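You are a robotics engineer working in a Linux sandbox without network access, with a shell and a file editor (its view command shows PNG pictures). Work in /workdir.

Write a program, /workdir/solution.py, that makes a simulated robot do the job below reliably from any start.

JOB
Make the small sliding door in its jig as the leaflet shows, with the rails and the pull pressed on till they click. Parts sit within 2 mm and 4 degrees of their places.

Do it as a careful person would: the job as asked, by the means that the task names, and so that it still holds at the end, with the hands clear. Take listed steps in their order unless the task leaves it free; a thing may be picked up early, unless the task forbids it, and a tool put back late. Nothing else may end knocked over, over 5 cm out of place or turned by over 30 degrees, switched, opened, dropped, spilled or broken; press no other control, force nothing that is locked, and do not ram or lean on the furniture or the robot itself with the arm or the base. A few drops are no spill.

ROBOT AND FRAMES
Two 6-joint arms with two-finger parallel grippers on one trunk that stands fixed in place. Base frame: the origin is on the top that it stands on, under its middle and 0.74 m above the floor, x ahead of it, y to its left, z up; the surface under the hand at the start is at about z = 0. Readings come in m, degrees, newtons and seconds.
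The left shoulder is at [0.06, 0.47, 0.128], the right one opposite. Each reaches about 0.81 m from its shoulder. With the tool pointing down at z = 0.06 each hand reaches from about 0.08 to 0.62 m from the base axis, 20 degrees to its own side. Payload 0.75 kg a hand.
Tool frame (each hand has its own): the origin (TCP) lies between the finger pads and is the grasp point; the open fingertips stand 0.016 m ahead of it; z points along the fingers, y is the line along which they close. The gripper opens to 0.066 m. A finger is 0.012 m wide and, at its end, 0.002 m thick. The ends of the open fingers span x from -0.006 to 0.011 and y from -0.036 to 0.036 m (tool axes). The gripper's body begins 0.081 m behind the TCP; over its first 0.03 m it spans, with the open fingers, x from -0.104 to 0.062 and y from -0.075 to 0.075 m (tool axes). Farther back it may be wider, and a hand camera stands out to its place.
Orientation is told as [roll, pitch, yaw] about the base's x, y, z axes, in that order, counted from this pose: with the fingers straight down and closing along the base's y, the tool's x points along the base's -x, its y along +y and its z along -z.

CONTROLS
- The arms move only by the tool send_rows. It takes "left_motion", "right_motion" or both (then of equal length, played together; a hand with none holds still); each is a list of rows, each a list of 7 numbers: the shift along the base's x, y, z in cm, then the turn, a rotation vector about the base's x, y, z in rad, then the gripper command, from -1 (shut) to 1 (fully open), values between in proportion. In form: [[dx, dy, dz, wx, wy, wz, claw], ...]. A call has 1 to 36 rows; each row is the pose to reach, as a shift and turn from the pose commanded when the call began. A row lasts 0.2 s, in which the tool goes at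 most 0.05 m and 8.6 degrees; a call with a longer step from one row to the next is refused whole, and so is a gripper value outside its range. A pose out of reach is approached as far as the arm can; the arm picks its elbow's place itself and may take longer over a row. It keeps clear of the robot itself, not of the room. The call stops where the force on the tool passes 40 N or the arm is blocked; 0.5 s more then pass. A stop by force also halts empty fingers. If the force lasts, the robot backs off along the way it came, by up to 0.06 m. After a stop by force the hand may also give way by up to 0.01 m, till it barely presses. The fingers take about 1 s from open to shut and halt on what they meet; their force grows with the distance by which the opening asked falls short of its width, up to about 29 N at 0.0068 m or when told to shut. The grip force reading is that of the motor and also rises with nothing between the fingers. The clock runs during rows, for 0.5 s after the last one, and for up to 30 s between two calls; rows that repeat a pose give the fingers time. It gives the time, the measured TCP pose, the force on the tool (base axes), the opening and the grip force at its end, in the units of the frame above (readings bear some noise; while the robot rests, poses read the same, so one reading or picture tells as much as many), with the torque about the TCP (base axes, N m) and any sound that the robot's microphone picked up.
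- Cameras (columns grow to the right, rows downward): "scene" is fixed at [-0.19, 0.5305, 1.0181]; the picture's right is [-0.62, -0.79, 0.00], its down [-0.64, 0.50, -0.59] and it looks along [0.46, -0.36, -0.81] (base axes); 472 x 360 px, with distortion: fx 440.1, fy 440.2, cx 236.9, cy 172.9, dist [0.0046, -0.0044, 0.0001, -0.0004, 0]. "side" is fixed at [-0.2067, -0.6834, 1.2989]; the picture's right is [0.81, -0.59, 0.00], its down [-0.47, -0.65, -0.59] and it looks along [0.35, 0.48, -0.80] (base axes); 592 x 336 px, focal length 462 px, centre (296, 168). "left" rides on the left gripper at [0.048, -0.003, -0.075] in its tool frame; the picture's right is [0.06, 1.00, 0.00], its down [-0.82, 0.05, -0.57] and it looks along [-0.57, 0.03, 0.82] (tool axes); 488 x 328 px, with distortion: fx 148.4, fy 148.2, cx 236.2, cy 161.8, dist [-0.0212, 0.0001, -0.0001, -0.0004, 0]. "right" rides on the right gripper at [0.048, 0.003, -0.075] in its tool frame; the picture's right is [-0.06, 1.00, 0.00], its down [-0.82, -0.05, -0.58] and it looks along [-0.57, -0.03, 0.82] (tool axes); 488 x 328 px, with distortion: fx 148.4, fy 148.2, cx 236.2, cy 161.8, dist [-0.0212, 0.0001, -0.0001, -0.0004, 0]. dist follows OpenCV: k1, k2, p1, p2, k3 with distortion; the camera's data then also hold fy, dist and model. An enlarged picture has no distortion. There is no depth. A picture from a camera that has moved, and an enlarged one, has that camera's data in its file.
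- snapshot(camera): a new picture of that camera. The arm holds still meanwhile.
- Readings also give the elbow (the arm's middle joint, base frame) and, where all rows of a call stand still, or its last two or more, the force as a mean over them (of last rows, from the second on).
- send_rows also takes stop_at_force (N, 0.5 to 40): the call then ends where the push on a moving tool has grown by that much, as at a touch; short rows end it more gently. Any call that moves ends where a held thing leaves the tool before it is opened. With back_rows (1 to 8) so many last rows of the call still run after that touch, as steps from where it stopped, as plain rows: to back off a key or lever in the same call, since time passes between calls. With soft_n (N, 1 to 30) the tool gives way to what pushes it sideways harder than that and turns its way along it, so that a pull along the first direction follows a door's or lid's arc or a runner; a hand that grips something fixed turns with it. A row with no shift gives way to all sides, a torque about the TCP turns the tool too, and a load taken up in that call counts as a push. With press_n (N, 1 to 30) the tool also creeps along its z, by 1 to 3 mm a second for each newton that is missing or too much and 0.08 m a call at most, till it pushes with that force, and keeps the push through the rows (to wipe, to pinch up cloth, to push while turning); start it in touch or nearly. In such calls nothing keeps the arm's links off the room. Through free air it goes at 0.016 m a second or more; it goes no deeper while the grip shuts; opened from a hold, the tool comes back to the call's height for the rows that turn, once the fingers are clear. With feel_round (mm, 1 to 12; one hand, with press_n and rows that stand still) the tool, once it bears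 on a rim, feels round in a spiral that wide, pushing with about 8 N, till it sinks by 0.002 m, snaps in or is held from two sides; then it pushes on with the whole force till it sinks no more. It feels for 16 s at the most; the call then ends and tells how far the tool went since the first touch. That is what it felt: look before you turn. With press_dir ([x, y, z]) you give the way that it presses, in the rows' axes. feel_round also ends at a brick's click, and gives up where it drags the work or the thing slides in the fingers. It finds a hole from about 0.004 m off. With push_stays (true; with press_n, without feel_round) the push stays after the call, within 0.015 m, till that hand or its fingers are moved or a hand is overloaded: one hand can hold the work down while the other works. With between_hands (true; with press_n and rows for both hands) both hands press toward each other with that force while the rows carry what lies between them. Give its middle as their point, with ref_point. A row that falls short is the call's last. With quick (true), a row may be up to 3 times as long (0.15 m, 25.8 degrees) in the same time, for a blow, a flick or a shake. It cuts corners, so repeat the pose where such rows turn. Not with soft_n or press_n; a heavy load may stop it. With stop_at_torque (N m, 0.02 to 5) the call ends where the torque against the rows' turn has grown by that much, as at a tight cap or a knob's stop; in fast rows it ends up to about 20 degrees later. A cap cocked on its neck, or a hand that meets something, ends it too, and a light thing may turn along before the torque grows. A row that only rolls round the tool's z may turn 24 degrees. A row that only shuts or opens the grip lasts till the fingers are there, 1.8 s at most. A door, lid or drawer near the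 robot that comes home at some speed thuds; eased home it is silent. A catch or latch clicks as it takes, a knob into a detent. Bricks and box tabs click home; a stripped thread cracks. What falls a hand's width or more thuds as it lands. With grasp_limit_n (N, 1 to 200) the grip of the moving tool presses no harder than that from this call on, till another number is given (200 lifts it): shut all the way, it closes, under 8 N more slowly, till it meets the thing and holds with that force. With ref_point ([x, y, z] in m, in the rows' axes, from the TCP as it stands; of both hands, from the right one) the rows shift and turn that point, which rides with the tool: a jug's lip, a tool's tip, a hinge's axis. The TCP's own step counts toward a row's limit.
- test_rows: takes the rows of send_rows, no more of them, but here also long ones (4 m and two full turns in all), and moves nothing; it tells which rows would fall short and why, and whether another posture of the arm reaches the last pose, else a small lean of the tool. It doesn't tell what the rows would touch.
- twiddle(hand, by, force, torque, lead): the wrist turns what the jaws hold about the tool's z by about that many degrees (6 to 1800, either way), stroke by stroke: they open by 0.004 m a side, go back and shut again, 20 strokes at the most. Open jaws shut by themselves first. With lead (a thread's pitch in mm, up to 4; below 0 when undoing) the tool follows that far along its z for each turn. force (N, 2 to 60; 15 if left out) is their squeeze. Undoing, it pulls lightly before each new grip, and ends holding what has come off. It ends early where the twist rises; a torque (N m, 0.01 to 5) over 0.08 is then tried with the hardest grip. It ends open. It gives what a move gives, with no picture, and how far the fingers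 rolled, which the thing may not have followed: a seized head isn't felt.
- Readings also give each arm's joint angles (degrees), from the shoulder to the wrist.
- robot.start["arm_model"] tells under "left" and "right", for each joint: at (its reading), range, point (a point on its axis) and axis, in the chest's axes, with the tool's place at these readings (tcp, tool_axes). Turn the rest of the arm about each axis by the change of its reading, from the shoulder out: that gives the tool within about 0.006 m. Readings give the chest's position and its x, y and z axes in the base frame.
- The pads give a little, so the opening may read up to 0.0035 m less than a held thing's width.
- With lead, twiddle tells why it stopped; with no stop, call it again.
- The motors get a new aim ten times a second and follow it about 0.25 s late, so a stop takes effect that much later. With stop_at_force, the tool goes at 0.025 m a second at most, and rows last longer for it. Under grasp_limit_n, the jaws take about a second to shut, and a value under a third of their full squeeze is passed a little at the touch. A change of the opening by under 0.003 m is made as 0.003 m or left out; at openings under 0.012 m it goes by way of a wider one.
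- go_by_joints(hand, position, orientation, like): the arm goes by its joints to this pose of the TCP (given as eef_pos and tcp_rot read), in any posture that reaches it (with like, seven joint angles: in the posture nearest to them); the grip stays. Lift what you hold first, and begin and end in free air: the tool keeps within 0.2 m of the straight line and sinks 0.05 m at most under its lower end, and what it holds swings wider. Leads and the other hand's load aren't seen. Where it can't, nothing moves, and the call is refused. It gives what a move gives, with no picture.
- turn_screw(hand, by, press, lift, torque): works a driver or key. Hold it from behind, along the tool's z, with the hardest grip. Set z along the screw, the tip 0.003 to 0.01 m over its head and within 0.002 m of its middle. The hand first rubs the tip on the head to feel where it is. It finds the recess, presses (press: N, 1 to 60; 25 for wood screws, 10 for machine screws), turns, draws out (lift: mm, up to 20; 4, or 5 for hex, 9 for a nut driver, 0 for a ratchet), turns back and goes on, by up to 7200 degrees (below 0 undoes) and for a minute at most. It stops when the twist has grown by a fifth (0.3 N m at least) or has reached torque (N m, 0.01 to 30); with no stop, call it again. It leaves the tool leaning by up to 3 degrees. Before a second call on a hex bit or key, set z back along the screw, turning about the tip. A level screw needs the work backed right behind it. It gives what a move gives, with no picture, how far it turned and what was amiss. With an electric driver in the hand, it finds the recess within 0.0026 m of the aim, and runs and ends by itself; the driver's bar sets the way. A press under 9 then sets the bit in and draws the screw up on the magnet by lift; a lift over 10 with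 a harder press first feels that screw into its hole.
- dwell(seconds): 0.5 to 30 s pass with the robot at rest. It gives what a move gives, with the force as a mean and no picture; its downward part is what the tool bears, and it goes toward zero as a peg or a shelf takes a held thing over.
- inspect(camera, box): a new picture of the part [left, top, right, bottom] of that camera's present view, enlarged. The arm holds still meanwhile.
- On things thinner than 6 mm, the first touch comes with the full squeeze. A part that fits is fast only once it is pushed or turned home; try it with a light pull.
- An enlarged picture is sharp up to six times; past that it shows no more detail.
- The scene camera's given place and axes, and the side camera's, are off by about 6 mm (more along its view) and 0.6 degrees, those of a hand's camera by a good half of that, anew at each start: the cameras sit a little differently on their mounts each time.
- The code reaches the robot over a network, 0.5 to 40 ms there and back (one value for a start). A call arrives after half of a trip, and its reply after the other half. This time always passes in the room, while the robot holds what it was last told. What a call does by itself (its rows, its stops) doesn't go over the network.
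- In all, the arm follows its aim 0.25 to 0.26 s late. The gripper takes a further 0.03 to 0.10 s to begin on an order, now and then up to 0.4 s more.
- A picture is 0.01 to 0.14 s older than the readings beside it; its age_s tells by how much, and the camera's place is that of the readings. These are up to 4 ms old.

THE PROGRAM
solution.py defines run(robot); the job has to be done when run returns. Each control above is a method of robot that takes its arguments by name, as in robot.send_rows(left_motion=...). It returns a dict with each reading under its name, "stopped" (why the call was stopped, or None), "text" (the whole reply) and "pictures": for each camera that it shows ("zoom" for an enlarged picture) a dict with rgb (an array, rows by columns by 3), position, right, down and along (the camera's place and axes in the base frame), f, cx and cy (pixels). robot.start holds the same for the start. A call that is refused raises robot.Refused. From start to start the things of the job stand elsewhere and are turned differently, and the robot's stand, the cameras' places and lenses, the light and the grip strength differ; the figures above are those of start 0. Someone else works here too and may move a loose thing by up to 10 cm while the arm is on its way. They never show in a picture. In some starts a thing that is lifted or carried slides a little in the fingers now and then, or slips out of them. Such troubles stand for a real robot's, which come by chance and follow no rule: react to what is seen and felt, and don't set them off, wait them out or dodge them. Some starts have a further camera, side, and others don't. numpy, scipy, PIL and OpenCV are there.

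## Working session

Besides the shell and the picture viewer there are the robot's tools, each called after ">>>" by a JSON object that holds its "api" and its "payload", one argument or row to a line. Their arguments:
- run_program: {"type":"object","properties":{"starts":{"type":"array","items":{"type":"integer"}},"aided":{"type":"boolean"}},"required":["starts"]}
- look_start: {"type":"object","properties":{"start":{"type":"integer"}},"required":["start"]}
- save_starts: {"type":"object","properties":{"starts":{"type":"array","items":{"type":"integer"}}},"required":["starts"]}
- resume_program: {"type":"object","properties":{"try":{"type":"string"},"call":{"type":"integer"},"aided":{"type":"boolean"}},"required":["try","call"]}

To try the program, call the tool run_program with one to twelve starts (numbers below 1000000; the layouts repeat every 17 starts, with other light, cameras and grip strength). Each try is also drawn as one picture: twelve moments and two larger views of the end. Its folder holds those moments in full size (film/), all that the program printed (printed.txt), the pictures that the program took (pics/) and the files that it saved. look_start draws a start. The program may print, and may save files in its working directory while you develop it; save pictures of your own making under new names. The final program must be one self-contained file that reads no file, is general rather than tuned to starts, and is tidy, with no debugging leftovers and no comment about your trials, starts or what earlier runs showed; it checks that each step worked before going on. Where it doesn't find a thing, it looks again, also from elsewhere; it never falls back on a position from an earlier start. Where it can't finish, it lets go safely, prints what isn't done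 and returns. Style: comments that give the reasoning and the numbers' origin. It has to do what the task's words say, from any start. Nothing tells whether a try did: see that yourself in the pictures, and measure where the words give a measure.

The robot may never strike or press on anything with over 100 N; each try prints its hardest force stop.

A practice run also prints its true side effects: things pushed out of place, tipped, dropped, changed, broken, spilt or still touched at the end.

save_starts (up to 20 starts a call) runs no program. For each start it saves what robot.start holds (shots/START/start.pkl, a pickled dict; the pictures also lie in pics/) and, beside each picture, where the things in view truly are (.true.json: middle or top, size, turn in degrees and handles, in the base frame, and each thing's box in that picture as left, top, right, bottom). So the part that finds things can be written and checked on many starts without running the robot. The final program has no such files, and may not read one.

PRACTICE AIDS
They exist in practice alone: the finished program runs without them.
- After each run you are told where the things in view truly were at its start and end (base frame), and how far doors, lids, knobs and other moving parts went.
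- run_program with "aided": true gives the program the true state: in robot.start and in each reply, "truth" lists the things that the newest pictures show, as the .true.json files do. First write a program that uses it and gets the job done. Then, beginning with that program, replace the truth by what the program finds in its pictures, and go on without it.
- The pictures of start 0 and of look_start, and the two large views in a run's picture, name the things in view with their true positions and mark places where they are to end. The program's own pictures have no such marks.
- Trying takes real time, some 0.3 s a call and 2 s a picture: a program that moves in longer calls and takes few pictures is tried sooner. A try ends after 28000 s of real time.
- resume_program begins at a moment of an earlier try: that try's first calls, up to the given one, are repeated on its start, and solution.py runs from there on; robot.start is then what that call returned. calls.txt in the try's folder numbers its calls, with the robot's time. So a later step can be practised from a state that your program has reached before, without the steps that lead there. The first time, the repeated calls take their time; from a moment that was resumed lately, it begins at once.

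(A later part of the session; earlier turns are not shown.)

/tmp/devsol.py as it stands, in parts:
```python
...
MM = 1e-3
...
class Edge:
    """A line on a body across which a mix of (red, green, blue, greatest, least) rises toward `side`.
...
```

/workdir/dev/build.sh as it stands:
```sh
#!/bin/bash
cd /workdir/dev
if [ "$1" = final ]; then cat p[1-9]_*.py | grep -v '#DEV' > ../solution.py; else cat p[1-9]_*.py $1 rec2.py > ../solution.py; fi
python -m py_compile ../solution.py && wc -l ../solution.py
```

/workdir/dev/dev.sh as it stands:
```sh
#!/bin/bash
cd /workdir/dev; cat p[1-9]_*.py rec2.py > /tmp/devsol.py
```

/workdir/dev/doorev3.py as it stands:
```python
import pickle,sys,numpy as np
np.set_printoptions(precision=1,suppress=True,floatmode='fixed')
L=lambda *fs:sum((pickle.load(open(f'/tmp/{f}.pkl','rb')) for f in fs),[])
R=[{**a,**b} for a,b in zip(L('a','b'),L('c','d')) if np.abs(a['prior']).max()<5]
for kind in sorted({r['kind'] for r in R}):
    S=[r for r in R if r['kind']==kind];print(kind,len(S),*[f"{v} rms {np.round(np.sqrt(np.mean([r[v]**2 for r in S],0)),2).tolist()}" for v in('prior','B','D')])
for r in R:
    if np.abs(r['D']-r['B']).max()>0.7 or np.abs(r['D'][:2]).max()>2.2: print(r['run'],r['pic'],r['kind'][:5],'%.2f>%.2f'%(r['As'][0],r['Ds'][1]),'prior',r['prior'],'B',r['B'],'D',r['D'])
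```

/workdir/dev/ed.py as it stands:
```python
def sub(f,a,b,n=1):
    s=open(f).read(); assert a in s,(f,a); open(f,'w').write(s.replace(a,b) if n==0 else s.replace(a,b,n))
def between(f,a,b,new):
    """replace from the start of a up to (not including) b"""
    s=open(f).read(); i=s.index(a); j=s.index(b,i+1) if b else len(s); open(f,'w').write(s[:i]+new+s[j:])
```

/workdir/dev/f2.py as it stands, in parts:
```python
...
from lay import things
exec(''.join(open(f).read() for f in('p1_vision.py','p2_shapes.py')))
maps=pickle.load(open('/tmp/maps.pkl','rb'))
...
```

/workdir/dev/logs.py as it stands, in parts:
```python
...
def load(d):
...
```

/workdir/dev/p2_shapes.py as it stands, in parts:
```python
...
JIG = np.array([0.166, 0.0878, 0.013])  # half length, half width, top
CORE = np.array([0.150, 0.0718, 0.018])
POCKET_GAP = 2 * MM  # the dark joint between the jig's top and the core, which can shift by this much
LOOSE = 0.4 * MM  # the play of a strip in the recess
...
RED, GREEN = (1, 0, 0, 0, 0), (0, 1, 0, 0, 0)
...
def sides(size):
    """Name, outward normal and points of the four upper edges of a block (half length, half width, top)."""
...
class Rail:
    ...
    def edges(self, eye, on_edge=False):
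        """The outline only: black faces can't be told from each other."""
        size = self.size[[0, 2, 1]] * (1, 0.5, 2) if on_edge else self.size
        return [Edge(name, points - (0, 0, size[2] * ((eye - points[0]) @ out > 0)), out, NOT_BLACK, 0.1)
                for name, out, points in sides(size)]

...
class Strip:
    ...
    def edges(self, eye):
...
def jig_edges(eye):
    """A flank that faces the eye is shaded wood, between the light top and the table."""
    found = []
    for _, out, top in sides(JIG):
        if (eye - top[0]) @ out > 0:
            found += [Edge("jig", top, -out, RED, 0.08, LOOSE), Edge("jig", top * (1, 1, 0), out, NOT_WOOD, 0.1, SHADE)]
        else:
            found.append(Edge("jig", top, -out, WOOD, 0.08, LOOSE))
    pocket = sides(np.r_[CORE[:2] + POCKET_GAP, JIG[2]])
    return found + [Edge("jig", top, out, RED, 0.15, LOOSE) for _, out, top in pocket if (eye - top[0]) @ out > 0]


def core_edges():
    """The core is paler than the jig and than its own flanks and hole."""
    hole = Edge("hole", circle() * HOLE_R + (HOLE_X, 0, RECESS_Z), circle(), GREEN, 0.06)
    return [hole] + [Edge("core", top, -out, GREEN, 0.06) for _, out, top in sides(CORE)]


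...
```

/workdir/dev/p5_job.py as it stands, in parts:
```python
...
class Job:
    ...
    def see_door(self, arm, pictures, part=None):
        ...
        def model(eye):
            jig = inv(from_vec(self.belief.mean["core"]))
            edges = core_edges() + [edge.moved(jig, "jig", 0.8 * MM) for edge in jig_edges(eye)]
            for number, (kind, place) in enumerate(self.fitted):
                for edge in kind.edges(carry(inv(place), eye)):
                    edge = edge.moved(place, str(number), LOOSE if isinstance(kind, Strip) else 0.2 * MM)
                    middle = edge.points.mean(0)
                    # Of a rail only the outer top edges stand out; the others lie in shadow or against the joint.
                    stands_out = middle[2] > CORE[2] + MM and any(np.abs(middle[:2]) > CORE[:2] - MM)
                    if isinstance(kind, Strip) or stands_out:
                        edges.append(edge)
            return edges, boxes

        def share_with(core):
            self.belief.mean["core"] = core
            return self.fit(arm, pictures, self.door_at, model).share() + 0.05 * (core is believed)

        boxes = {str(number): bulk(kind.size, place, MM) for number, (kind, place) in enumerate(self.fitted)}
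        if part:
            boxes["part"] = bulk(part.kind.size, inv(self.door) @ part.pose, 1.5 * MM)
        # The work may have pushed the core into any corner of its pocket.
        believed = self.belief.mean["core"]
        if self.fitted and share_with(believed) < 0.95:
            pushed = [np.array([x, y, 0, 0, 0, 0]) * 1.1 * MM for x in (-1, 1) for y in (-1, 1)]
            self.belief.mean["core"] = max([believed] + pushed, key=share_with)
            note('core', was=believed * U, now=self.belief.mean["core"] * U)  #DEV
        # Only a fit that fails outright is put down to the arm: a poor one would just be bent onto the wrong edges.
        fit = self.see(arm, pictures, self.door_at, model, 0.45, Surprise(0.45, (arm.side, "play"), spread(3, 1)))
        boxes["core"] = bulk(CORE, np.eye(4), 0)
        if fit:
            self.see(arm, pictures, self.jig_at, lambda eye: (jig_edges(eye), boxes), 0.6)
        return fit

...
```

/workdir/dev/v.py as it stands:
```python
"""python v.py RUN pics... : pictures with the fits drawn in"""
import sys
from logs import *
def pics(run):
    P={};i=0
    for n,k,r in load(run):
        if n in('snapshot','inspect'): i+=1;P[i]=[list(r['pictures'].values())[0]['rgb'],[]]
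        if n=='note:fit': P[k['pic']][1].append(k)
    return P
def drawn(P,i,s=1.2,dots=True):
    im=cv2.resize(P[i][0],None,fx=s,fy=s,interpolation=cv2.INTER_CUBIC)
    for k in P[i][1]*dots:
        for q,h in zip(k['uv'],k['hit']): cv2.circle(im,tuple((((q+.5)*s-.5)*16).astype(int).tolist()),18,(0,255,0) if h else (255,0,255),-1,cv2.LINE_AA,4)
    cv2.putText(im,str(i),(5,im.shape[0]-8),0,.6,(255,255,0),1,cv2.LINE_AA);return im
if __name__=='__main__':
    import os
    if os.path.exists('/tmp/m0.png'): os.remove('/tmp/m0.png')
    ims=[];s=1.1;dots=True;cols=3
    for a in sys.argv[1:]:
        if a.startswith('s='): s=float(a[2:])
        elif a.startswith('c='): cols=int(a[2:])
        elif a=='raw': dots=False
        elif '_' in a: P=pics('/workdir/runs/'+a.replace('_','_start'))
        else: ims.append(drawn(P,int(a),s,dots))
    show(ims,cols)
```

```bash
cd /workdir/dev; python - <<'EOF'
from ed import *
f='p5_job.py'
between(f,'        def share_with(core)','        boxes = {str(number)','')
between(f,'        # The work may have pushed','        # Only a fit that fails','')
between(f,'                    middle = edge.points.mean(0)','            return edges, boxes','''                    if isinstance(kind, Strip) or stands_out(edge, eye):
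                        edges.append(edge)
''')
sub('p2_shapes.py','''def core_edges():''','''def stands_out(edge, eye):
    """Whether an edge of a fitted rail is an outer top edge that hides the joint; the others lie against dark."""
    middle = edge.points.mean(0)
    overhang = (middle - eye) @ edge.side[0] * (middle[2] - JIG[2]) / (eye[2] - middle[2])
    return middle[2] > CORE[2] + MM and any(np.abs(middle[:2]) > CORE[:2] - MM) and overhang > 1.3 * POCKET_GAP


def core_edges():''')
sub('p2_shapes.py',"for _, out, top in pocket if (eye - top[0]) @ out > 0]","for _, out, top in pocket if (eye - top[0]) @ out > -0.008]")
EOF
bash dev.sh; export OMP_NUM_THREADS=1; (timeout 560 python doorev.py /tmp/c.pkl 020 028_start8 015_start35 > /tmp/a.txt 2>&1 & timeout 560 python doorev.py /tmp/d.pkl 021 028_start9 > /tmp/b.txt 2>&1; wait); tail -n 3 /tmp/a.txt /tmp/b.txt 2>/dev/null| cut -c1-200; python doorev3.py | cut -c1-160
```

```text
==> /tmp/a.txt <==

==> /tmp/b.txt <==
blue strip 37 prior rms [1.29, 0.74, 0.94] B rms [0.96, 0.4, 0.57] D rms [0.96, 0.4, 0.57]
long rail 72 prior rms [0.66, 0.6, 1.0] B rms [0.45, 0.53, 0.96] D rms [0.45, 0.54, 0.95]
pull 62 prior rms [0.71, 0.62, 0.75] B rms [0.53, 0.63, 0.65] D rms [0.53, 0.63, 0.65]
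red strip 42 prior rms [1.03, 0.49, 1.14] B rms [0.86, 0.39, 0.39] D rms [0.86, 0.39, 0.39]
short rail 118 prior rms [1.14, 1.03, 0.44] B rms [0.82, 0.82, 0.64] D rms [0.91, 0.78, 0.63]
020_59 538 short 0.81>0.96 prior [-2.0 -1.6  0.2] B [ 0.1 -0.8 -0.9] D [-1.3 -1.0  0.3]
020_60 177 short 0.95>0.94 prior [-1.0 -0.7  0.3] B [ 0.2 -0.4 -0.2] D [-1.0 -0.4 -0.2]
020_61 130 short 0.96>0.96 prior [-1.1 -0.9 -0.1] B [ 0.2 -0.4 -0.5] D [-0.9 -0.4 -0.5]
020_61 145 short 0.70>0.70 prior [ 3.2 -0.2  0.2] B [ 3.3 -0.7 -0.9] D [ 3.3 -0.7 -0.9]
020_63 110 short 0.95>0.95 prior [-1.1 -0.4 -0.1] B [ 0.4 -0.2 -0.6] D [-0.6 -0.3 -0.1]
020_65 132 short 0.77>0.77 prior [ 0.7  0.2 -0.4] B [-3.0  0.6 -0.6] D [-3.0  0.6 -0.6]
021_71 141 short 0.72>0.74 prior [-1.6 -0.8 -0.1] B [-0.5  0.1  0.3] D [-1.3 -0.5  0.5]
021_71 180 short 0.85>0.85 prior [ 0.6 -2.3 -0.4] B [-1.1 -2.4 -0.6] D [-0.1 -2.4 -0.3]
021_71 183 short 0.64>0.89 prior [ 1.3 -4.0 -1.3] B [ 0.6 -4.0 -0.7] D [ 1.9 -3.2 -0.4]
021_71 216 short 0.93>0.92 prior [ 0.5 -1.3  0.5] B [-0.5 -0.7  0.7] D [ 0.4 -0.8  0.7]
021_71 219 short 0.64>0.67 prior [-0.7 -3.4 -0.6] B [-0.1 -1.9 -1.4] D [-0.2 -2.5 -1.7]
021_71 256 short 0.65>0.89 prior [ 2.3 -0.9  0.0] B [ 0.3 -0.6 -0.0] D [ 2.0 -0.7  0.2]
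021_71 259 short 0.90>0.91 prior [-0.9 -0.3  0.5] B [-1.5 -0.3  0.7] D [-0.7 -0.4  0.9]
021_71 262 short 0.89>0.92 prior [-0.9 -1.0  0.2] B [-1.6 -0.7  0.6] D [-0.6 -0.8  0.6]
021_71 376 short 0.85>0.89 prior [ 0.8 -3.4 -0.1] B [ 0.0 -3.0 -0.4] D [-0.0 -2.9 -0.6]
021_73 110 short 0.95>0.96 prior [-2.6 -1.0 -0.1] B [-0.1 -0.4 -0.2] D [-1.8 -0.4 -0.2]
021_77 232 red s 0.99>0.99 prior [-2.9 -0.1  0.6] B [-2.8  0.0 -0.1] D [-2.8  0.0 -0.1]
021_77 326 short 0.75>0.95 prior [-1.8 -0.0  0.8] B [-0.2 -0.4 -0.1] D [-2.0 -0.5 -0.1]
021_78 104 short 0.89>0.89 prior [-1.6 -1.9  0.0] B [-0.1 -0.6 -0.2] D [-1.4 -0.7 -0.2]
021_78 119 short 0.70>0.70 prior [ 2.3  0.0 -0.4] B [ 2.6 -0.6 -1.3] D [ 2.6 -0.6 -1.3]
021_81 111 short 0.91>0.87 prior [-0.8 -1.1  0.2] B [ 0.1 -0.7 -0.6] D [-0.2 -0.8  0.5]
021_86 118 short 0.89>0.88 prior [ 1.3 -0.3  0.1] B [0.6 0.2 0.5] D [1.8 0.2 0.2]
028_90 132 short 0.73>1.00 prior [-0.5 -1.5 -1.3] B [ 0.3 -2.5 -0.9] D [-0.1 -1.3 -0.6]
028_90 168 short 0.98>0.98 prior [ 3.1  0.7 -1.5] B [ 2.6 -0.3 -1.9] D [ 2.6 -0.3 -1.9]
028_95 127 short 0.80>0.80 prior [ 2.3 -0.0 -0.1] B [ 2.6 -0.2 -1.1] D [ 2.6 -0.2 -1.1]
```

```bash
cd /workdir/dev; python - <<'EOF'
import pickle,numpy as np
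np.set_printoptions(precision=1,suppress=True,floatmode='fixed')
L=lambda *fs:sum((pickle.load(open(f'/tmp/{f}.pkl','rb')) for f in fs),[])
R=[{**a,**b} for a,b in zip(L('a','b'),L('c','d')) if a['run'][:3]=='028' and a['kind'][0]=='s']
for r in R: print(r['run'][4:],r['pic'],'%.2f>%.2f'%(r['As'][0],r['Ds'][1]),r['prior'][:2],r['B'][:2],r['D'][:2])
EOF
OMP_NUM_THREADS=1 python v.py 028_95 125 126 127 s=0.9 2>&1 | cut -c1-200; cp /tmp/m0.png /tmp/m1.png; OMP_NUM_THREADS=1 python v.py 028_90 166 167 168 s=0.9 2>&1 | cut -c1-200; python -c "
import cv2,numpy as np;cv2.imwrite('/tmp/m0.png',np.vstack([cv2.imread('/tmp/m1.png'),cv2.imread('/tmp/m0.png')]))"; grep -E ' p127 .*(fit|felt|light|touch)' ../runs/028_start95/log.txt | grep -v TEXT | cut -c1-190;  grep -E ' p168 .*(fit|felt|light|touch)' ../runs/028_start90/log.txt | grep -v TEXT| cut -c1-190
```

```text
87 126 0.85>0.85 [-2.2 -0.3] [-0.1  0.6] [-0.1  0.6]
87 141 0.96>0.96 [1.0 1.7] [1.1 0.7] [1.1 0.7]
87 156 0.98>0.98 [0.7 0.2] [-0.2  0.2] [-0.2  0.2]
88 118 0.95>0.95 [-2.4 -0.1] [-0.6 -0.4] [-0.6 -0.4]
88 133 0.76>1.00 [ 1.9 -0.9] [ 0.4 -0.2] [ 0.4 -0.8]
89 142 0.95>0.95 [-1.1 -1.0] [-0.4 -0.2] [-0.4 -0.2]
89 157 0.96>0.96 [-0.8  0.8] [-0.1  0.1] [-0.1  0.1]
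89 172 0.97>0.97 [0.2 0.2] [-0.3  0.6] [-0.3  0.6]
90 117 0.93>0.93 [-1.7 -0.2] [-0.8 -0.1] [-0.8 -0.1]
90 132 0.73>1.00 [-0.5 -1.5] [ 0.3 -2.5] [-0.1 -1.3]
90 135 0.48>0.84 [ 1.9 -5.2] [ 0.5 -5.6] [ 0.3 -3.9]
90 138 1.00>1.00 [-1.0 -7.3] [-1.2 -6.5] [-1.2 -6.5]
90 168 0.98>0.98 [3.1 0.7] [ 2.6 -0.3] [ 2.6 -0.3]
90 183 0.97>0.97 [ 0.6 -0.9] [ 0.5 -0.5] [ 0.5 -0.5]
91 138 0.96>0.96 [-1.2 -1.6] [-0.0 -0.8] [-0.0 -0.8]
91 153 0.96>0.96 [ 2.0 -1.0] [ 0.3 -0.6] [ 0.3 -0.6]
91 168 0.97>0.97 [ 0.9 -0.1] [ 0.3 -0.2] [ 0.3 -0.2]
92 118 0.95>0.95 [-0.9 -0.8] [-0.0 -0.7] [-0.0 -0.7]
92 133 0.94>0.94 [0.0 0.1] [ 0.2 -0.7] [ 0.2 -0.7]
92 148 0.98>0.98 [ 0.7 -1.2] [ 0.1 -0.7] [ 0.1 -0.7]
93 161 0.91>0.91 [-1.1 -1.0] [-1.0 -0.3] [-1.0 -0.3]
93 176 0.97>0.97 [0.8 0.5] [0.6 0.5] [0.6 0.5]
93 191 0.98>0.98 [ 1.0 -0.6] [-0.2 -0.2] [-0.2 -0.2]
94 125 0.95>0.95 [-0.8 -1.1] [-0.1 -0.8] [-0.1 -0.8]
94 140 0.95>0.95 [ 0.9 -0.9] [ 0.5 -0.9] [ 0.5 -0.9]
94 155 0.97>0.97 [ 1.0 -0.7] [ 0.3 -0.5] [ 0.3 -0.5]
95 112 0.94>0.94 [-1.2 -1.4] [ 0.1 -0.0] [ 0.1 -0.0]
95 127 0.80>0.80 [ 2.3 -0.0] [ 2.6 -0.2] [ 2.6 -0.2]
95 142 0.96>0.96 [ 0.5 -0.4] [ 0.5 -0.0] [ 0.5 -0.0]
96 136 0.95>0.95 [-1.3  0.0] [-0.5 -0.0] [-0.5 -0.0]
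96 151 0.94>0.94 [0.3 0.2] [ 0.3 -0.3] [ 0.3 -0.3]
96 166 0.95>0.95 [ 0.3 -0.6] [-0.4 -0.4] [-0.4 -0.4]
97 117 0.95>0.95 [-0.0 -0.3] [0.1 0.2] [0.1 0.2]
97 132 0.97>0.97 [1.2 0.6] [-0.1 -0.3] [-0.1 -0.3]
98 170 0.94>0.94 [-0.4 -0.5] [0.3 0.1] [0.3 0.1]
98 185 0.97>0.97 [-0.4  1.1] [-0.4  0.1] [-0.4  0.1]
98 200 0.98>0.98 [ 0.8 -0.7] [0.8 0.1] [0.8 0.1]
c718 p127 t600 fit what=where good=True share=0.9474/0.9474 d=[0.0 0.1 -0.1 0.4 -0.1 -0.0] found={end:18/18 side:54/58}
c718 p127 t600 fit what=door_at good=True share=0.8/0.8 d=[-0.2 0.1 1.0 -0.0 -0.0 -0.1] found={0:6/6 1:5/6 2:41/41 3:41/41 core:3/13 jig:64/93}
c718 p127 t600 fit what=jig_at good=True share=0.7527/0.7527 d=[0.8 0.1 -0.1 0.0 -0.1 0.1] found={jig:70/93}
c747 p127 t623 touch d=[0.5 -0.5 -1.0 0.3 -0.0 -0.1] push=1.331 T=short:281,7,24,180,1
c854 p168 t850 fit what=where good=True share=1/1 d=[-0.1 -0.1 -0.4 -0.0 0.4 -0.0] found={end:15/15 side:48/48}
c854 p168 t850 fit what=door_at good=True share=0.9848/0.9848 d=[0.5 0.8 0.4 -0.2 -0.0 -0.0] found={0:4/4 1:5/5 2:43/43 3:41/41 core:6/9 jig:96/96}
c854 p168 t850 fit what=jig_at good=True share=1/1 d=[0.1 -0.2 -0.2 -0.1 0.0 -0.0] found={jig:98/98}
c874 p168 t866 touch d=[-0.1 -0.2 -0.5 0.2 -0.5 -0.1] push=0.4332 T=short:280,-37,25,0,0
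```

View /tmp/m0.png

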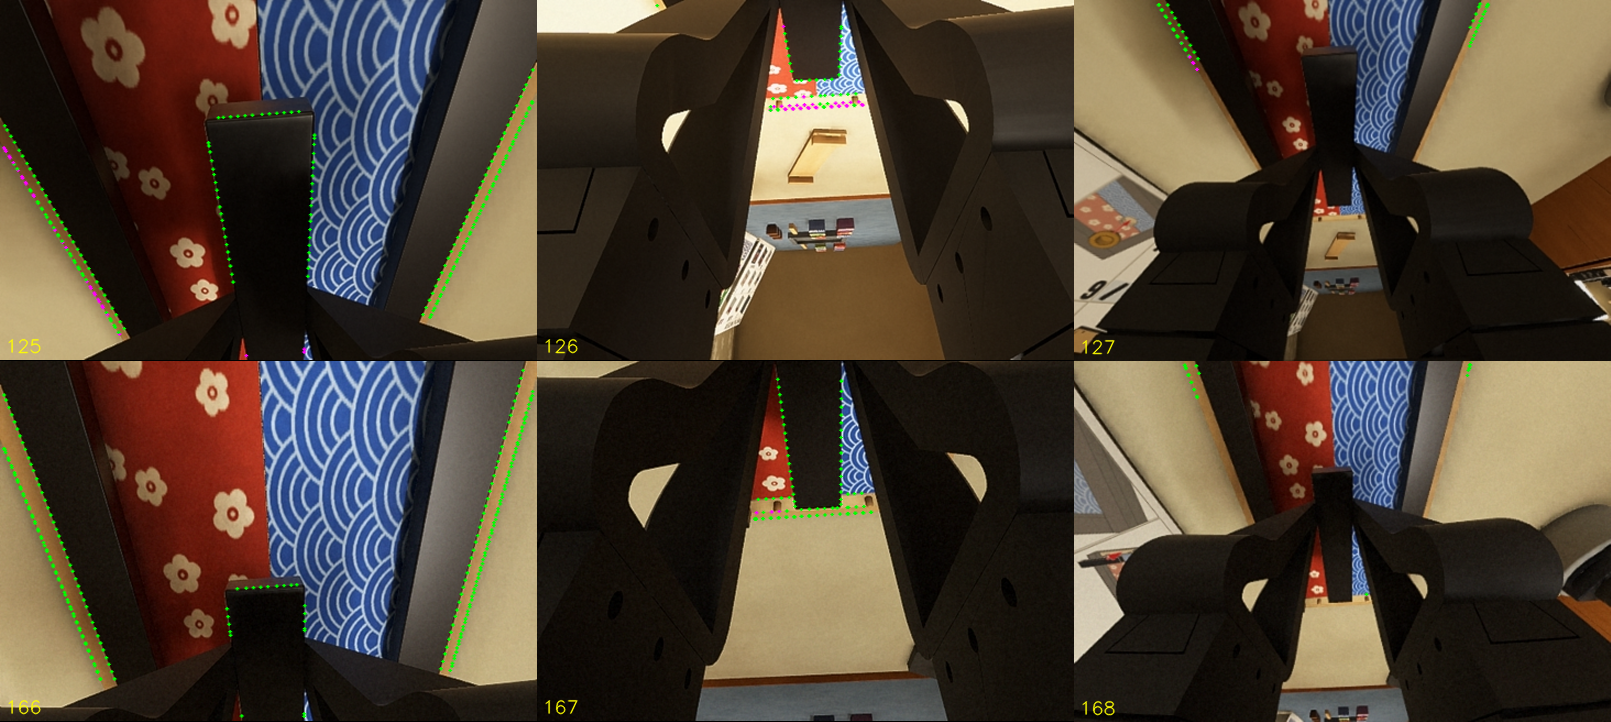

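```bash
cd /workdir/dev; python - <<'EOF'
from ed import *
try:
    sub('p2_shapes.py','''    pocket = sides(np.r_[CORE[:2] + POCKET_GAP, JIG[2]])
    return found + [Edge("jig", top, out, RED, 0.15, LOOSE) for _, out, top in pocket if (eye - top[0]) @ out > -0.008]
''','''    for _, out, top in sides(np.r_[CORE[:2] + POCKET_GAP, JIG[2]]):
        if (eye - top[0]) @ out > -0.008:  # from farther inboard, the door hides the joint
            found.append(Edge("jig", top, out, RED, 0.15, LOOSE))
    return found
''')
except AssertionError: print('already')
EOF
bash build.sh; bash dev.sh
```

```text
1792 ../solution.py
```

>>> {"api": "run_program", "payload": {
  "starts": [99,100,101,102,103,107,111,116,117,118,119,120],
  "aided": true
}}

```text
start 99: the program ran to its end; ended at 728 s after 872 calls; force stops 0; side effects: none; picture: runs/029_start99/film.png
truly, at the start (base frame, m): red blossom strip middle [0.254, 0.45, 0.018], turned -81.0 degrees; blue wave strip middle [0.238, -0.254, 0.018], turned -88.0 degrees; long black rail middle [0.417, 0.303, 0.006], turned -89.0 degrees; short black rail middle [0.371, -0.171, 0.006], turned -123.0 degrees; long black rail middle [0.353, 0.491, 0.006], turned -96.0 degrees; short black rail middle [0.085, -0.028, 0.006], turned -14.0 degrees; brass pull middle [0.397, -0.28, 0.007], turned 89.0 degrees; door leaflet middle [0.55, 0.134, 0.133], turned -91.0 degrees
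truly, at the end (base frame, m): red blossom strip middle [0.259, 0.071, 0.016], turned -90.0 degrees; blue wave strip middle [0.202, 0.071, 0.016], turned -90.0 degrees; long black rail middle [0.292, 0.071, 0.024], turned -90.0 degrees; short black rail middle [0.23, -0.069, 0.024], turned -90.0 degrees; long black rail middle [0.168, 0.071, 0.024], turned 90.0 degrees; short black rail middle [0.23, 0.211, 0.024], turned 90.0 degrees; brass pull middle [0.23, 0.166, 0.015], turned 104.0 degrees; strip rest middle [0.254, 0.45, 0.008], turned -83.0 degrees; strip rest middle [0.238, -0.254, 0.008], turned -87.0 degrees; door leaflet middle [0.55, 0.134, 0.133], turned -91.0 degrees
The door is assembled.

start 100: the program ran to its end; ended at 658 s after 793 calls; force stops 0; side effects: none; picture: runs/029_start100/film.png
truly, at the start (base frame, m): red blossom strip middle [0.224, 0.388, 0.018], turned -88.0 degrees; blue wave strip middle [0.227, -0.26, 0.018], turned -117.0 degrees; long black rail middle [0.413, 0.414, 0.006], turned 87.0 degrees; short black rail middle [0.429, -0.103, 0.006], turned -1.0 degrees; long black rail middle [0.326, 0.403, 0.006], turned -94.0 degrees; short black rail middle [0.112, -0.034, 0.006], turned 90.0 degrees; brass pull middle [0.427, -0.358, 0.007], turned -89.0 degrees; strip rest middle [0.227, -0.26, 0.008], turned -115.0 degrees; door leaflet middle [0.579, 0.152, 0.133], turned -88.0 degrees; sliding door core middle [0.281, 0.07, 0.015], turned -90.0 degrees
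truly, at the end (base frame, m): red blossom strip middle [0.309, 0.071, 0.016], turned -90.0 degrees; blue wave strip middle [0.251, 0.071, 0.016], turned -90.0 degrees; long black rail middle [0.342, 0.071, 0.024], turned 90.0 degrees; short black rail middle [0.28, -0.069, 0.024], turned 90.0 degrees; long black rail middle [0.218, 0.071, 0.024], turned -90.0 degrees; short black rail middle [0.28, 0.211, 0.024], turned 90.0 degrees; brass pull middle [0.28, 0.166, 0.015], turned -56.0 degrees; strip rest middle [0.224, 0.388, 0.008], turned -89.0 degrees; strip rest middle [0.227, -0.26, 0.008], turned -115.0 degrees
The door is assembled.

start 101: the program ran to its end; ended at 1085 s after 1199 calls; force stops 0; side effects: none; picture: runs/029_start101/film.png
truly, at the start (base frame, m): red blossom strip middle [0.226, 0.449, 0.018], turned -82.0 degrees; blue wave strip middle [0.225, -0.248, 0.018], turned -88.0 degrees; long black rail middle [0.057, 0.204, 0.006], turned 135.0 degrees; short black rail middle [0.427, 0.011, 0.006], turned -45.0 degrees; long black rail middle [0.363, 0.45, 0.006], turned 74.0 degrees; short black rail middle [0.371, -0.195, 0.006], turned 119.0 degrees; brass pull middle [0.083, -0.198, 0.007], turned -10.0 degrees; sliding door core middle [0.281, 0.07, 0.015], turned -90.0 degrees; door leaflet middle [0.608, 0.159, 0.133], turned -93.0 degrees
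truly, at the end (base frame, m): red blossom strip middle [0.309, 0.071, 0.016], turned -90.0 degrees; blue wave strip middle [0.252, 0.07, 0.016], turned -90.0 degrees; long black rail middle [0.218, 0.07, 0.024], turned 90.0 degrees; short black rail middle [0.28, 0.211, 0.024], turned 90.0 degrees; long black rail middle [0.342, 0.071, 0.024], turned 90.0 degrees; short black rail middle [0.281, -0.069, 0.024], turned 90.0 degrees; brass pull middle [0.28, 0.166, 0.015], turned -28.0 degrees; strip rest middle [0.225, 0.449, 0.008], turned -84.0 degrees; strip rest middle [0.225, -0.248, 0.008], turned -86.0 degrees
Setback: the red strip slipped out of the fingers.
Setback: the red strip slipped out of the fingers.
Setback: the short rail has moved.
Setback: the short rail stood on its edge.
The door is assembled.

start 102: the program ran to its end; ended at 849 s after 987 calls; force stops 0; side effects: none; picture: runs/029_start102/film.png
truly, at the start (base frame, m): red blossom strip middle [0.253, 0.328, 0.018], turned -88.0 degrees; blue wave strip middle [0.198, -0.308, 0.018], turned -79.0 degrees; long black rail middle [0.123, 0.178, 0.006], turned 68.0 degrees; short black rail middle [0.384, -0.308, 0.006], turned -180.0 degrees; long black rail middle [0.433, 0.416, 0.006], turned 82.0 degrees; short black rail middle [0.377, -0.455, 0.006], turned 107.0 degrees; brass pull middle [0.49, -0.205, 0.007], turned -133.0 degrees; sliding door core middle [0.281, 0.02, 0.015], turned -90.0 degrees; door leaflet middle [0.581, 0.084, 0.133], turned -91.0 degrees; strip rest middle [0.198, -0.308, 0.008], turned -78.0 degrees
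truly, at the end (base frame, m): red blossom strip middle [0.31, 0.021, 0.016], turned -90.0 degrees; blue wave strip middle [0.253, 0.021, 0.016], turned -90.0 degrees; long black rail middle [0.343, 0.021, 0.024], turned 90.0 degrees; short black rail middle [0.281, -0.119, 0.024], turned -90.0 degrees; long black rail middle [0.219, 0.021, 0.024], turned 90.0 degrees; short black rail middle [0.281, 0.161, 0.024], turned -90.0 degrees; brass pull middle [0.281, 0.116, 0.015], turned -115.0 degrees; strip rest middle [0.252, 0.328, 0.008], turned -90.0 degrees; strip rest middle [0.198, -0.308, 0.008], turned -78.0 degrees
The door is assembled.

start 103: the program ran to its end; ended at 1225 s after 1256 calls; force stops 0; side effects: none; picture: runs/029_start103/film.png
truly, at the start (base frame, m): red blossom strip middle [0.114, 0.226, 0.018], turned -88.0 degrees; blue wave strip middle [0.291, -0.388, 0.018], turned -78.0 degrees; long black rail middle [0.264, 0.304, 0.006], turned -86.0 degrees; short black rail middle [0.039, -0.248, 0.006], turned 104.0 degrees; long black rail middle [0.348, 0.336, 0.006], turned 91.0 degrees; short black rail middle [0.169, -0.264, 0.006], turned 89.0 degrees; brass pull middle [0.071, -0.337, 0.007], turned 95.0 degrees; sliding door core middle [0.231, -0.08, 0.015], turned -90.0 degrees; door leaflet middle [0.535, -0.062, 0.133], turned -83.0 degrees; strip rest middle [0.114, 0.226, 0.008], turned -89.0 degrees
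truly, at the end (base frame, m): red blossom strip middle [0.259, -0.08, 0.016], turned -90.0 degrees; blue wave strip middle [0.203, -0.08, 0.016], turned -90.0 degrees; long black rail middle [0.293, -0.08, 0.024], turned -90.0 degrees; short black rail middle [0.231, -0.221, 0.024], turned 90.0 degrees; long black rail middle [0.169, -0.081, 0.024], turned 90.0 degrees; short black rail middle [0.23, 0.059, 0.024], turned 91.0 degrees; brass pull middle [0.23, 0.014, 0.015], turned 86.0 degrees; strip rest middle [0.29, -0.389, 0.008], turned -76.0 degrees; strip rest middle [0.114, 0.226, 0.008], turned -89.0 degrees
Setback: the left hand is caught on something.
Setback: the short rail has moved.
Setback: the hand can't get over the pull.
The door is assembled.

start 107: the program ran to its end; ended at 1073 s after 1120 calls; force stops 0; side effects: none; picture: runs/029_start107/film.png
truly, at the start (base frame, m): red blossom strip middle [0.084, 0.168, 0.018], turned -90.0 degrees; blue wave strip middle [0.215, -0.417, 0.018], turned -89.0 degrees; long black rail middle [0.181, 0.288, 0.006], turned -105.0 degrees; short black rail middle [0.341, -0.399, 0.006], turned 145.0 degrees; long black rail middle [0.389, 0.249, 0.006], turned -101.0 degrees; short black rail middle [0.087, -0.201, 0.006], turned -44.0 degrees; brass pull middle [0.437, -0.449, 0.007], turned 81.0 degrees; sliding door core middle [0.281, -0.08, 0.015], turned -90.0 degrees; door leaflet middle [0.553, -0.165, 0.133], turned -86.0 degrees; strip rest middle [0.084, 0.168, 0.008], turned -92.0 degrees; strip rest middle [0.215, -0.417, 0.008], turned -88.0 degrees
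truly, at the end (base frame, m): red blossom strip middle [0.31, -0.08, 0.016], turned -90.0 degrees; blue wave strip middle [0.254, -0.081, 0.016], turned -90.0 degrees; long black rail middle [0.22, -0.081, 0.024], turned 90.0 degrees; short black rail middle [0.282, 0.059, 0.024], turned 90.0 degrees; long black rail middle [0.344, -0.081, 0.024], turned -90.0 degrees; short black rail middle [0.282, -0.221, 0.024], turned -90.0 degrees; brass pull middle [0.282, 0.014, 0.015], turned 142.0 degrees; strip rest middle [0.214, -0.417, 0.008], turned -88.0 degrees; door leaflet middle [0.553, -0.165, 0.133], turned -86.0 degrees
Setback: the blue strip slipped out of the fingers.
Setback: the long rail slipped out of the fingers.
Setback: the short rail slipped out of the fingers.
Setback: the short rail slipped out of the fingers.
The door is assembled.

start 111: the program ran to its end; ended at 999 s after 1112 calls; force stops 0; side effects: none; picture: runs/029_start111/film.png
truly, at the start (base frame, m): red blossom strip middle [0.137, 0.25, 0.018], turned -99.0 degrees; blue wave strip middle [0.108, -0.23, 0.018], turned -68.0 degrees; long black rail middle [0.434, 0.218, 0.006], turned 105.0 degrees; short black rail middle [0.452, -0.133, 0.006], turned 5.0 degrees; long black rail middle [0.322, 0.338, 0.006], turned -80.0 degrees; short black rail middle [0.298, -0.308, 0.006], turned 30.0 degrees; brass pull middle [0.282, -0.401, 0.007], turned 72.0 degrees; sliding door core middle [0.281, -0.03, 0.015], turned -90.0 degrees; strip rest middle [0.108, -0.23, 0.008], turned -67.0 degrees; door leaflet middle [0.618, -0.027, 0.133], turned -91.0 degrees
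truly, at the end (base frame, m): red blossom strip middle [0.31, -0.03, 0.016], turned -90.0 degrees; blue wave strip middle [0.254, -0.03, 0.016], turned -90.0 degrees; long black rail middle [0.344, -0.03, 0.024], turned 90.0 degrees; short black rail middle [0.282, 0.11, 0.024], turned -90.0 degrees; long black rail middle [0.22, -0.03, 0.024], turned -90.0 degrees; short black rail middle [0.282, -0.17, 0.024], turned 90.0 degrees; brass pull middle [0.282, 0.065, 0.015], turned 117.0 degrees; strip rest middle [0.137, 0.25, 0.008], turned -101.0 degrees; strip rest middle [0.108, -0.23, 0.008], turned -67.0 degrees
Setback: the short rail has moved.
The door is assembled.

start 116: the program ran to its end; ended at 670 s after 801 calls; force stops 0; side effects: none; picture: runs/029_start116/film.png
truly, at the start (base frame, m): red blossom strip middle [0.254, 0.45, 0.018], turned -81.0 degrees; blue wave strip middle [0.238, -0.254, 0.018], turned -88.0 degrees; long black rail middle [0.417, 0.303, 0.006], turned -89.0 degrees; short black rail middle [0.371, -0.171, 0.006], turned -123.0 degrees; long black rail middle [0.353, 0.491, 0.006], turned -96.0 degrees; short black rail middle [0.085, -0.028, 0.006], turned -14.0 degrees; brass pull middle [0.397, -0.28, 0.007], turned 89.0 degrees; door leaflet middle [0.55, 0.134, 0.133], turned -91.0 degrees; sliding door core middle [0.231, 0.07, 0.015], turned -90.0 degrees
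truly, at the end (base frame, m): red blossom strip middle [0.258, 0.071, 0.016], turned -90.0 degrees; blue wave strip middle [0.201, 0.071, 0.016], turned -90.0 degrees; long black rail middle [0.292, 0.071, 0.024], turned -90.0 degrees; short black rail middle [0.23, -0.069, 0.024], turned -90.0 degrees; long black rail middle [0.168, 0.071, 0.024], turned 90.0 degrees; short black rail middle [0.23, 0.211, 0.024], turned 90.0 degrees; brass pull middle [0.23, 0.166, 0.015], turned 134.0 degrees; strip rest middle [0.254, 0.45, 0.008], turned -83.0 degrees; strip rest middle [0.238, -0.254, 0.008], turned -87.0 degrees; door leaflet middle [0.55, 0.134, 0.133], turned -91.0 degrees
The door is assembled.

start 117: the program ran to its end; ended at 948 s after 1082 calls; force stops 0; side effects: none; picture: runs/029_start117/film.png
truly, at the start (base frame, m): red blossom strip middle [0.224, 0.388, 0.018], turned -88.0 degrees; blue wave strip middle [0.227, -0.26, 0.018], turned -117.0 degrees; long black rail middle [0.413, 0.414, 0.006], turned 87.0 degrees; short black rail middle [0.429, -0.103, 0.006], turned -1.0 degrees; long black rail middle [0.326, 0.403, 0.006], turned -94.0 degrees; short black rail middle [0.112, -0.034, 0.006], turned 90.0 degrees; brass pull middle [0.427, -0.358, 0.007], turned -89.0 degrees; strip rest middle [0.227, -0.26, 0.008], turned -115.0 degrees; door leaflet middle [0.579, 0.152, 0.133], turned -88.0 degrees; sliding door core middle [0.281, 0.07, 0.015], turned -90.0 degrees
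truly, at the end (base frame, m): red blossom strip middle [0.309, 0.071, 0.016], turned -90.0 degrees; blue wave strip middle [0.252, 0.071, 0.016], turned -90.0 degrees; long black rail middle [0.343, 0.071, 0.024], turned 90.0 degrees; short black rail middle [0.28, 0.211, 0.024], turned 90.0 degrees; long black rail middle [0.219, 0.07, 0.024], turned -90.0 degrees; short black rail middle [0.281, -0.069, 0.024], turned 90.0 degrees; brass pull middle [0.28, 0.166, 0.015], turned -56.0 degrees; strip rest middle [0.224, 0.388, 0.008], turned -90.0 degrees; strip rest middle [0.227, -0.26, 0.008], turned -115.0 degrees
Setback: the red strip slipped out of the fingers.
Setback: the long rail has moved.
The door is assembled.

start 118: the program ran to its end; ended at 892 s after 991 calls; force stops 0; side effects: none; picture: runs/029_start118/film.png
truly, at the start (base frame, m): red blossom strip middle [0.226, 0.449, 0.018], turned -82.0 degrees; blue wave strip middle [0.225, -0.248, 0.018], turned -88.0 degrees; long black rail middle [0.057, 0.204, 0.006], turned 135.0 degrees; short black rail middle [0.427, 0.01, 0.006], turned -45.0 degrees; long black rail middle [0.363, 0.45, 0.006], turned 74.0 degrees; short black rail middle [0.371, -0.195, 0.006], turned 119.0 degrees; brass pull middle [0.083, -0.198, 0.007], turned -10.0 degrees; strip rest middle [0.226, 0.449, 0.008], turned -84.0 degrees; door leaflet middle [0.608, 0.159, 0.133], turned -93.0 degrees
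truly, at the end (base frame, m): red blossom strip middle [0.31, 0.071, 0.016], turned -90.0 degrees; blue wave strip middle [0.252, 0.071, 0.016], turned -90.0 degrees; long black rail middle [0.219, 0.07, 0.024], turned 90.0 degrees; short black rail middle [0.28, 0.211, 0.024], turned 90.0 degrees; long black rail middle [0.343, 0.071, 0.024], turned 90.0 degrees; short black rail middle [0.285, -0.12, 0.006], turned -91.0 degrees; brass pull middle [0.28, 0.166, 0.015], turned -4.0 degrees; strip rest middle [0.226, 0.449, 0.008], turned -84.0 degrees; strip rest middle [0.225, -0.248, 0.008], turned -86.0 degrees
Setback: the pull has moved.
The door is assembled.

start 119: the program ran to its end; ended at 733 s after 872 calls; force stops 0; side effects: none; picture: runs/029_start119/film.png
truly, at the start (base frame, m): red blossom strip middle [0.252, 0.328, 0.018], turned -88.0 degrees; blue wave strip middle [0.198, -0.308, 0.018], turned -79.0 degrees; long black rail middle [0.123, 0.179, 0.006], turned 68.0 degrees; short black rail middle [0.384, -0.308, 0.006], turned -180.0 degrees; long black rail middle [0.433, 0.416, 0.006], turned 82.0 degrees; short black rail middle [0.377, -0.455, 0.006], turned 107.0 degrees; brass pull middle [0.491, -0.205, 0.007], turned -133.0 degrees; sliding door core middle [0.281, 0.02, 0.015], turned -90.0 degrees; door leaflet middle [0.581, 0.085, 0.133], turned -91.0 degrees; strip rest middle [0.198, -0.308, 0.008], turned -78.0 degrees
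truly, at the end (base frame, m): red blossom strip middle [0.309, 0.021, 0.016], turned -90.0 degrees; blue wave strip middle [0.252, 0.021, 0.016], turned -90.0 degrees; long black rail middle [0.342, 0.021, 0.024], turned 90.0 degrees; short black rail middle [0.281, -0.119, 0.024], turned -90.0 degrees; long black rail middle [0.218, 0.021, 0.024], turned 90.0 degrees; short black rail middle [0.28, 0.161, 0.024], turned -90.0 degrees; brass pull middle [0.28, 0.116, 0.015], turned -78.0 degrees; strip rest middle [0.252, 0.328, 0.008], turned -90.0 degrees; strip rest middle [0.198, -0.308, 0.008], turned -78.0 degrees
The door is assembled.

start 120: the program ran to its end; ended at 694 s after 838 calls; force stops 0; side effects: none; picture: runs/029_start120/film.png
truly, at the start (base frame, m): red blossom strip middle [0.114, 0.226, 0.018], turned -88.0 degrees; blue wave strip middle [0.291, -0.388, 0.018], turned -78.0 degrees; long black rail middle [0.264, 0.304, 0.006], turned -86.0 degrees; short black rail middle [0.039, -0.248, 0.006], turned 104.0 degrees; long black rail middle [0.348, 0.336, 0.006], turned 91.0 degrees; short black rail middle [0.169, -0.264, 0.006], turned 89.0 degrees; brass pull middle [0.071, -0.337, 0.007], turned 95.0 degrees; sliding door core middle [0.231, -0.08, 0.015], turned -90.0 degrees; door leaflet middle [0.535, -0.062, 0.133], turned -83.0 degrees; strip rest middle [0.114, 0.226, 0.008], turned -89.0 degrees; strip rest middle [0.291, -0.388, 0.008], turned -76.0 degrees
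truly, at the end (base frame, m): red blossom strip middle [0.259, -0.08, 0.016], turned -90.0 degrees; blue wave strip middle [0.202, -0.08, 0.016], turned -90.0 degrees; long black rail middle [0.293, -0.079, 0.024], turned -90.0 degrees; short black rail middle [0.231, -0.219, 0.024], turned 90.0 degrees; long black rail middle [0.169, -0.079, 0.024], turned 90.0 degrees; short black rail middle [0.231, 0.061, 0.024], turned 90.0 degrees; brass pull middle [0.231, 0.016, 0.015], turned 84.0 degrees; strip rest middle [0.291, -0.389, 0.008], turned -76.0 degrees; strip rest middle [0.114, 0.226, 0.008], turned -89.0 degrees
The door is assembled.
```

```bash
cd /workdir/dev; bash build.sh final; ../S 029 2>&1 | grep -v 'held thing left' | cut -c1-160
```

```text
1696 ../solution.py
99 (L14) 872 727.5 s send picks 9 felt 0 settle 3 | The door is assembled.
100 (L15) 793 657.9 s send picks 8 felt 0 settle 3 | The door is assembled.
101 (L16) 1199 1084.7 s se picks 11 felt 0 settle 6 | The door is assembled.
     c203 p56 t186 TROUBLE why=the red strip slipped out of the fingers T=red:349,361,14,-83,0
     c281 p89 t277 TROUBLE why=the red strip slipped out of the fingers T=red:332,232,24,-85,5
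     c727 p192 t652 TROUBLE why=the short rail has moved T=short:450,-44,6,-39,0
     c811 p210 t748 TROUBLE why=the short rail stood on its edge T=short:452,-44,6,-39,0
102 (L0) 987 849.0 s send picks 9 felt 2 settle 4 | The door is assembled.
103 (L1) 1256 1224.9 s se picks 9 felt 7 settle 3 | The door is assembled.
     c438 p98 t392 TROUBLE why=the left hand is caught on something T=long:166,-80,39,89,2
     c830 p159 t797 TROUBLE why=the short rail has moved T=short:120,-286,6,89,0
     c1013 p198 t978 TROUBLE why=the hand can't get over the pull T=short:232,60,24,90,0
107 (L5) 1120 1072.9 s se picks 11 felt 2 settle 3 | The door is assembled.
     c74 p28 t84 TROUBLE why=the blue strip slipped out of the fingers T=blue:228,-297,21,-90,5
     c350 p104 t340 TROUBLE why=the long rail slipped out of the fingers T=long:381,138,6,-90,0
     c738 p177 t678 TROUBLE why=the short rail slipped out of the fingers T=short:360,-392,6,131,0
111 (L9) 1112 998.6 s sen picks 9 felt 1 settle 4 | The door is assembled.
     c690 p128 t602 TROUBLE why=the short rail has moved T=short:491,-178,6,6,0
116 (L14) 801 670.4 s send picks 9 felt 0 settle 2 | The door is assembled.
117 (L15) 1082 947.6 s sen picks 10 felt 1 settle 3 | The door is assembled.
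     c149 p46 t145 TROUBLE why=the red strip slipped out of the fingers T=red:221,390,18,-88,0
     c477 p113 t429 TROUBLE why=the long rail has moved T=long:278,472,6,-94,0
118 (L16) 991 891.8 s send picks 9 felt 1 settle 3 | The door is assembled.
     c764 p150 t671 TROUBLE why=the pull has moved T=brass:104,-288,7,-7,0
119 (L0) 872 733.0 s send picks 9 felt 0 settle 2 | The door is assembled.
120 (L1) 838 693.9 s send picks 9 felt 0 settle 2 | The door is assembled.
```

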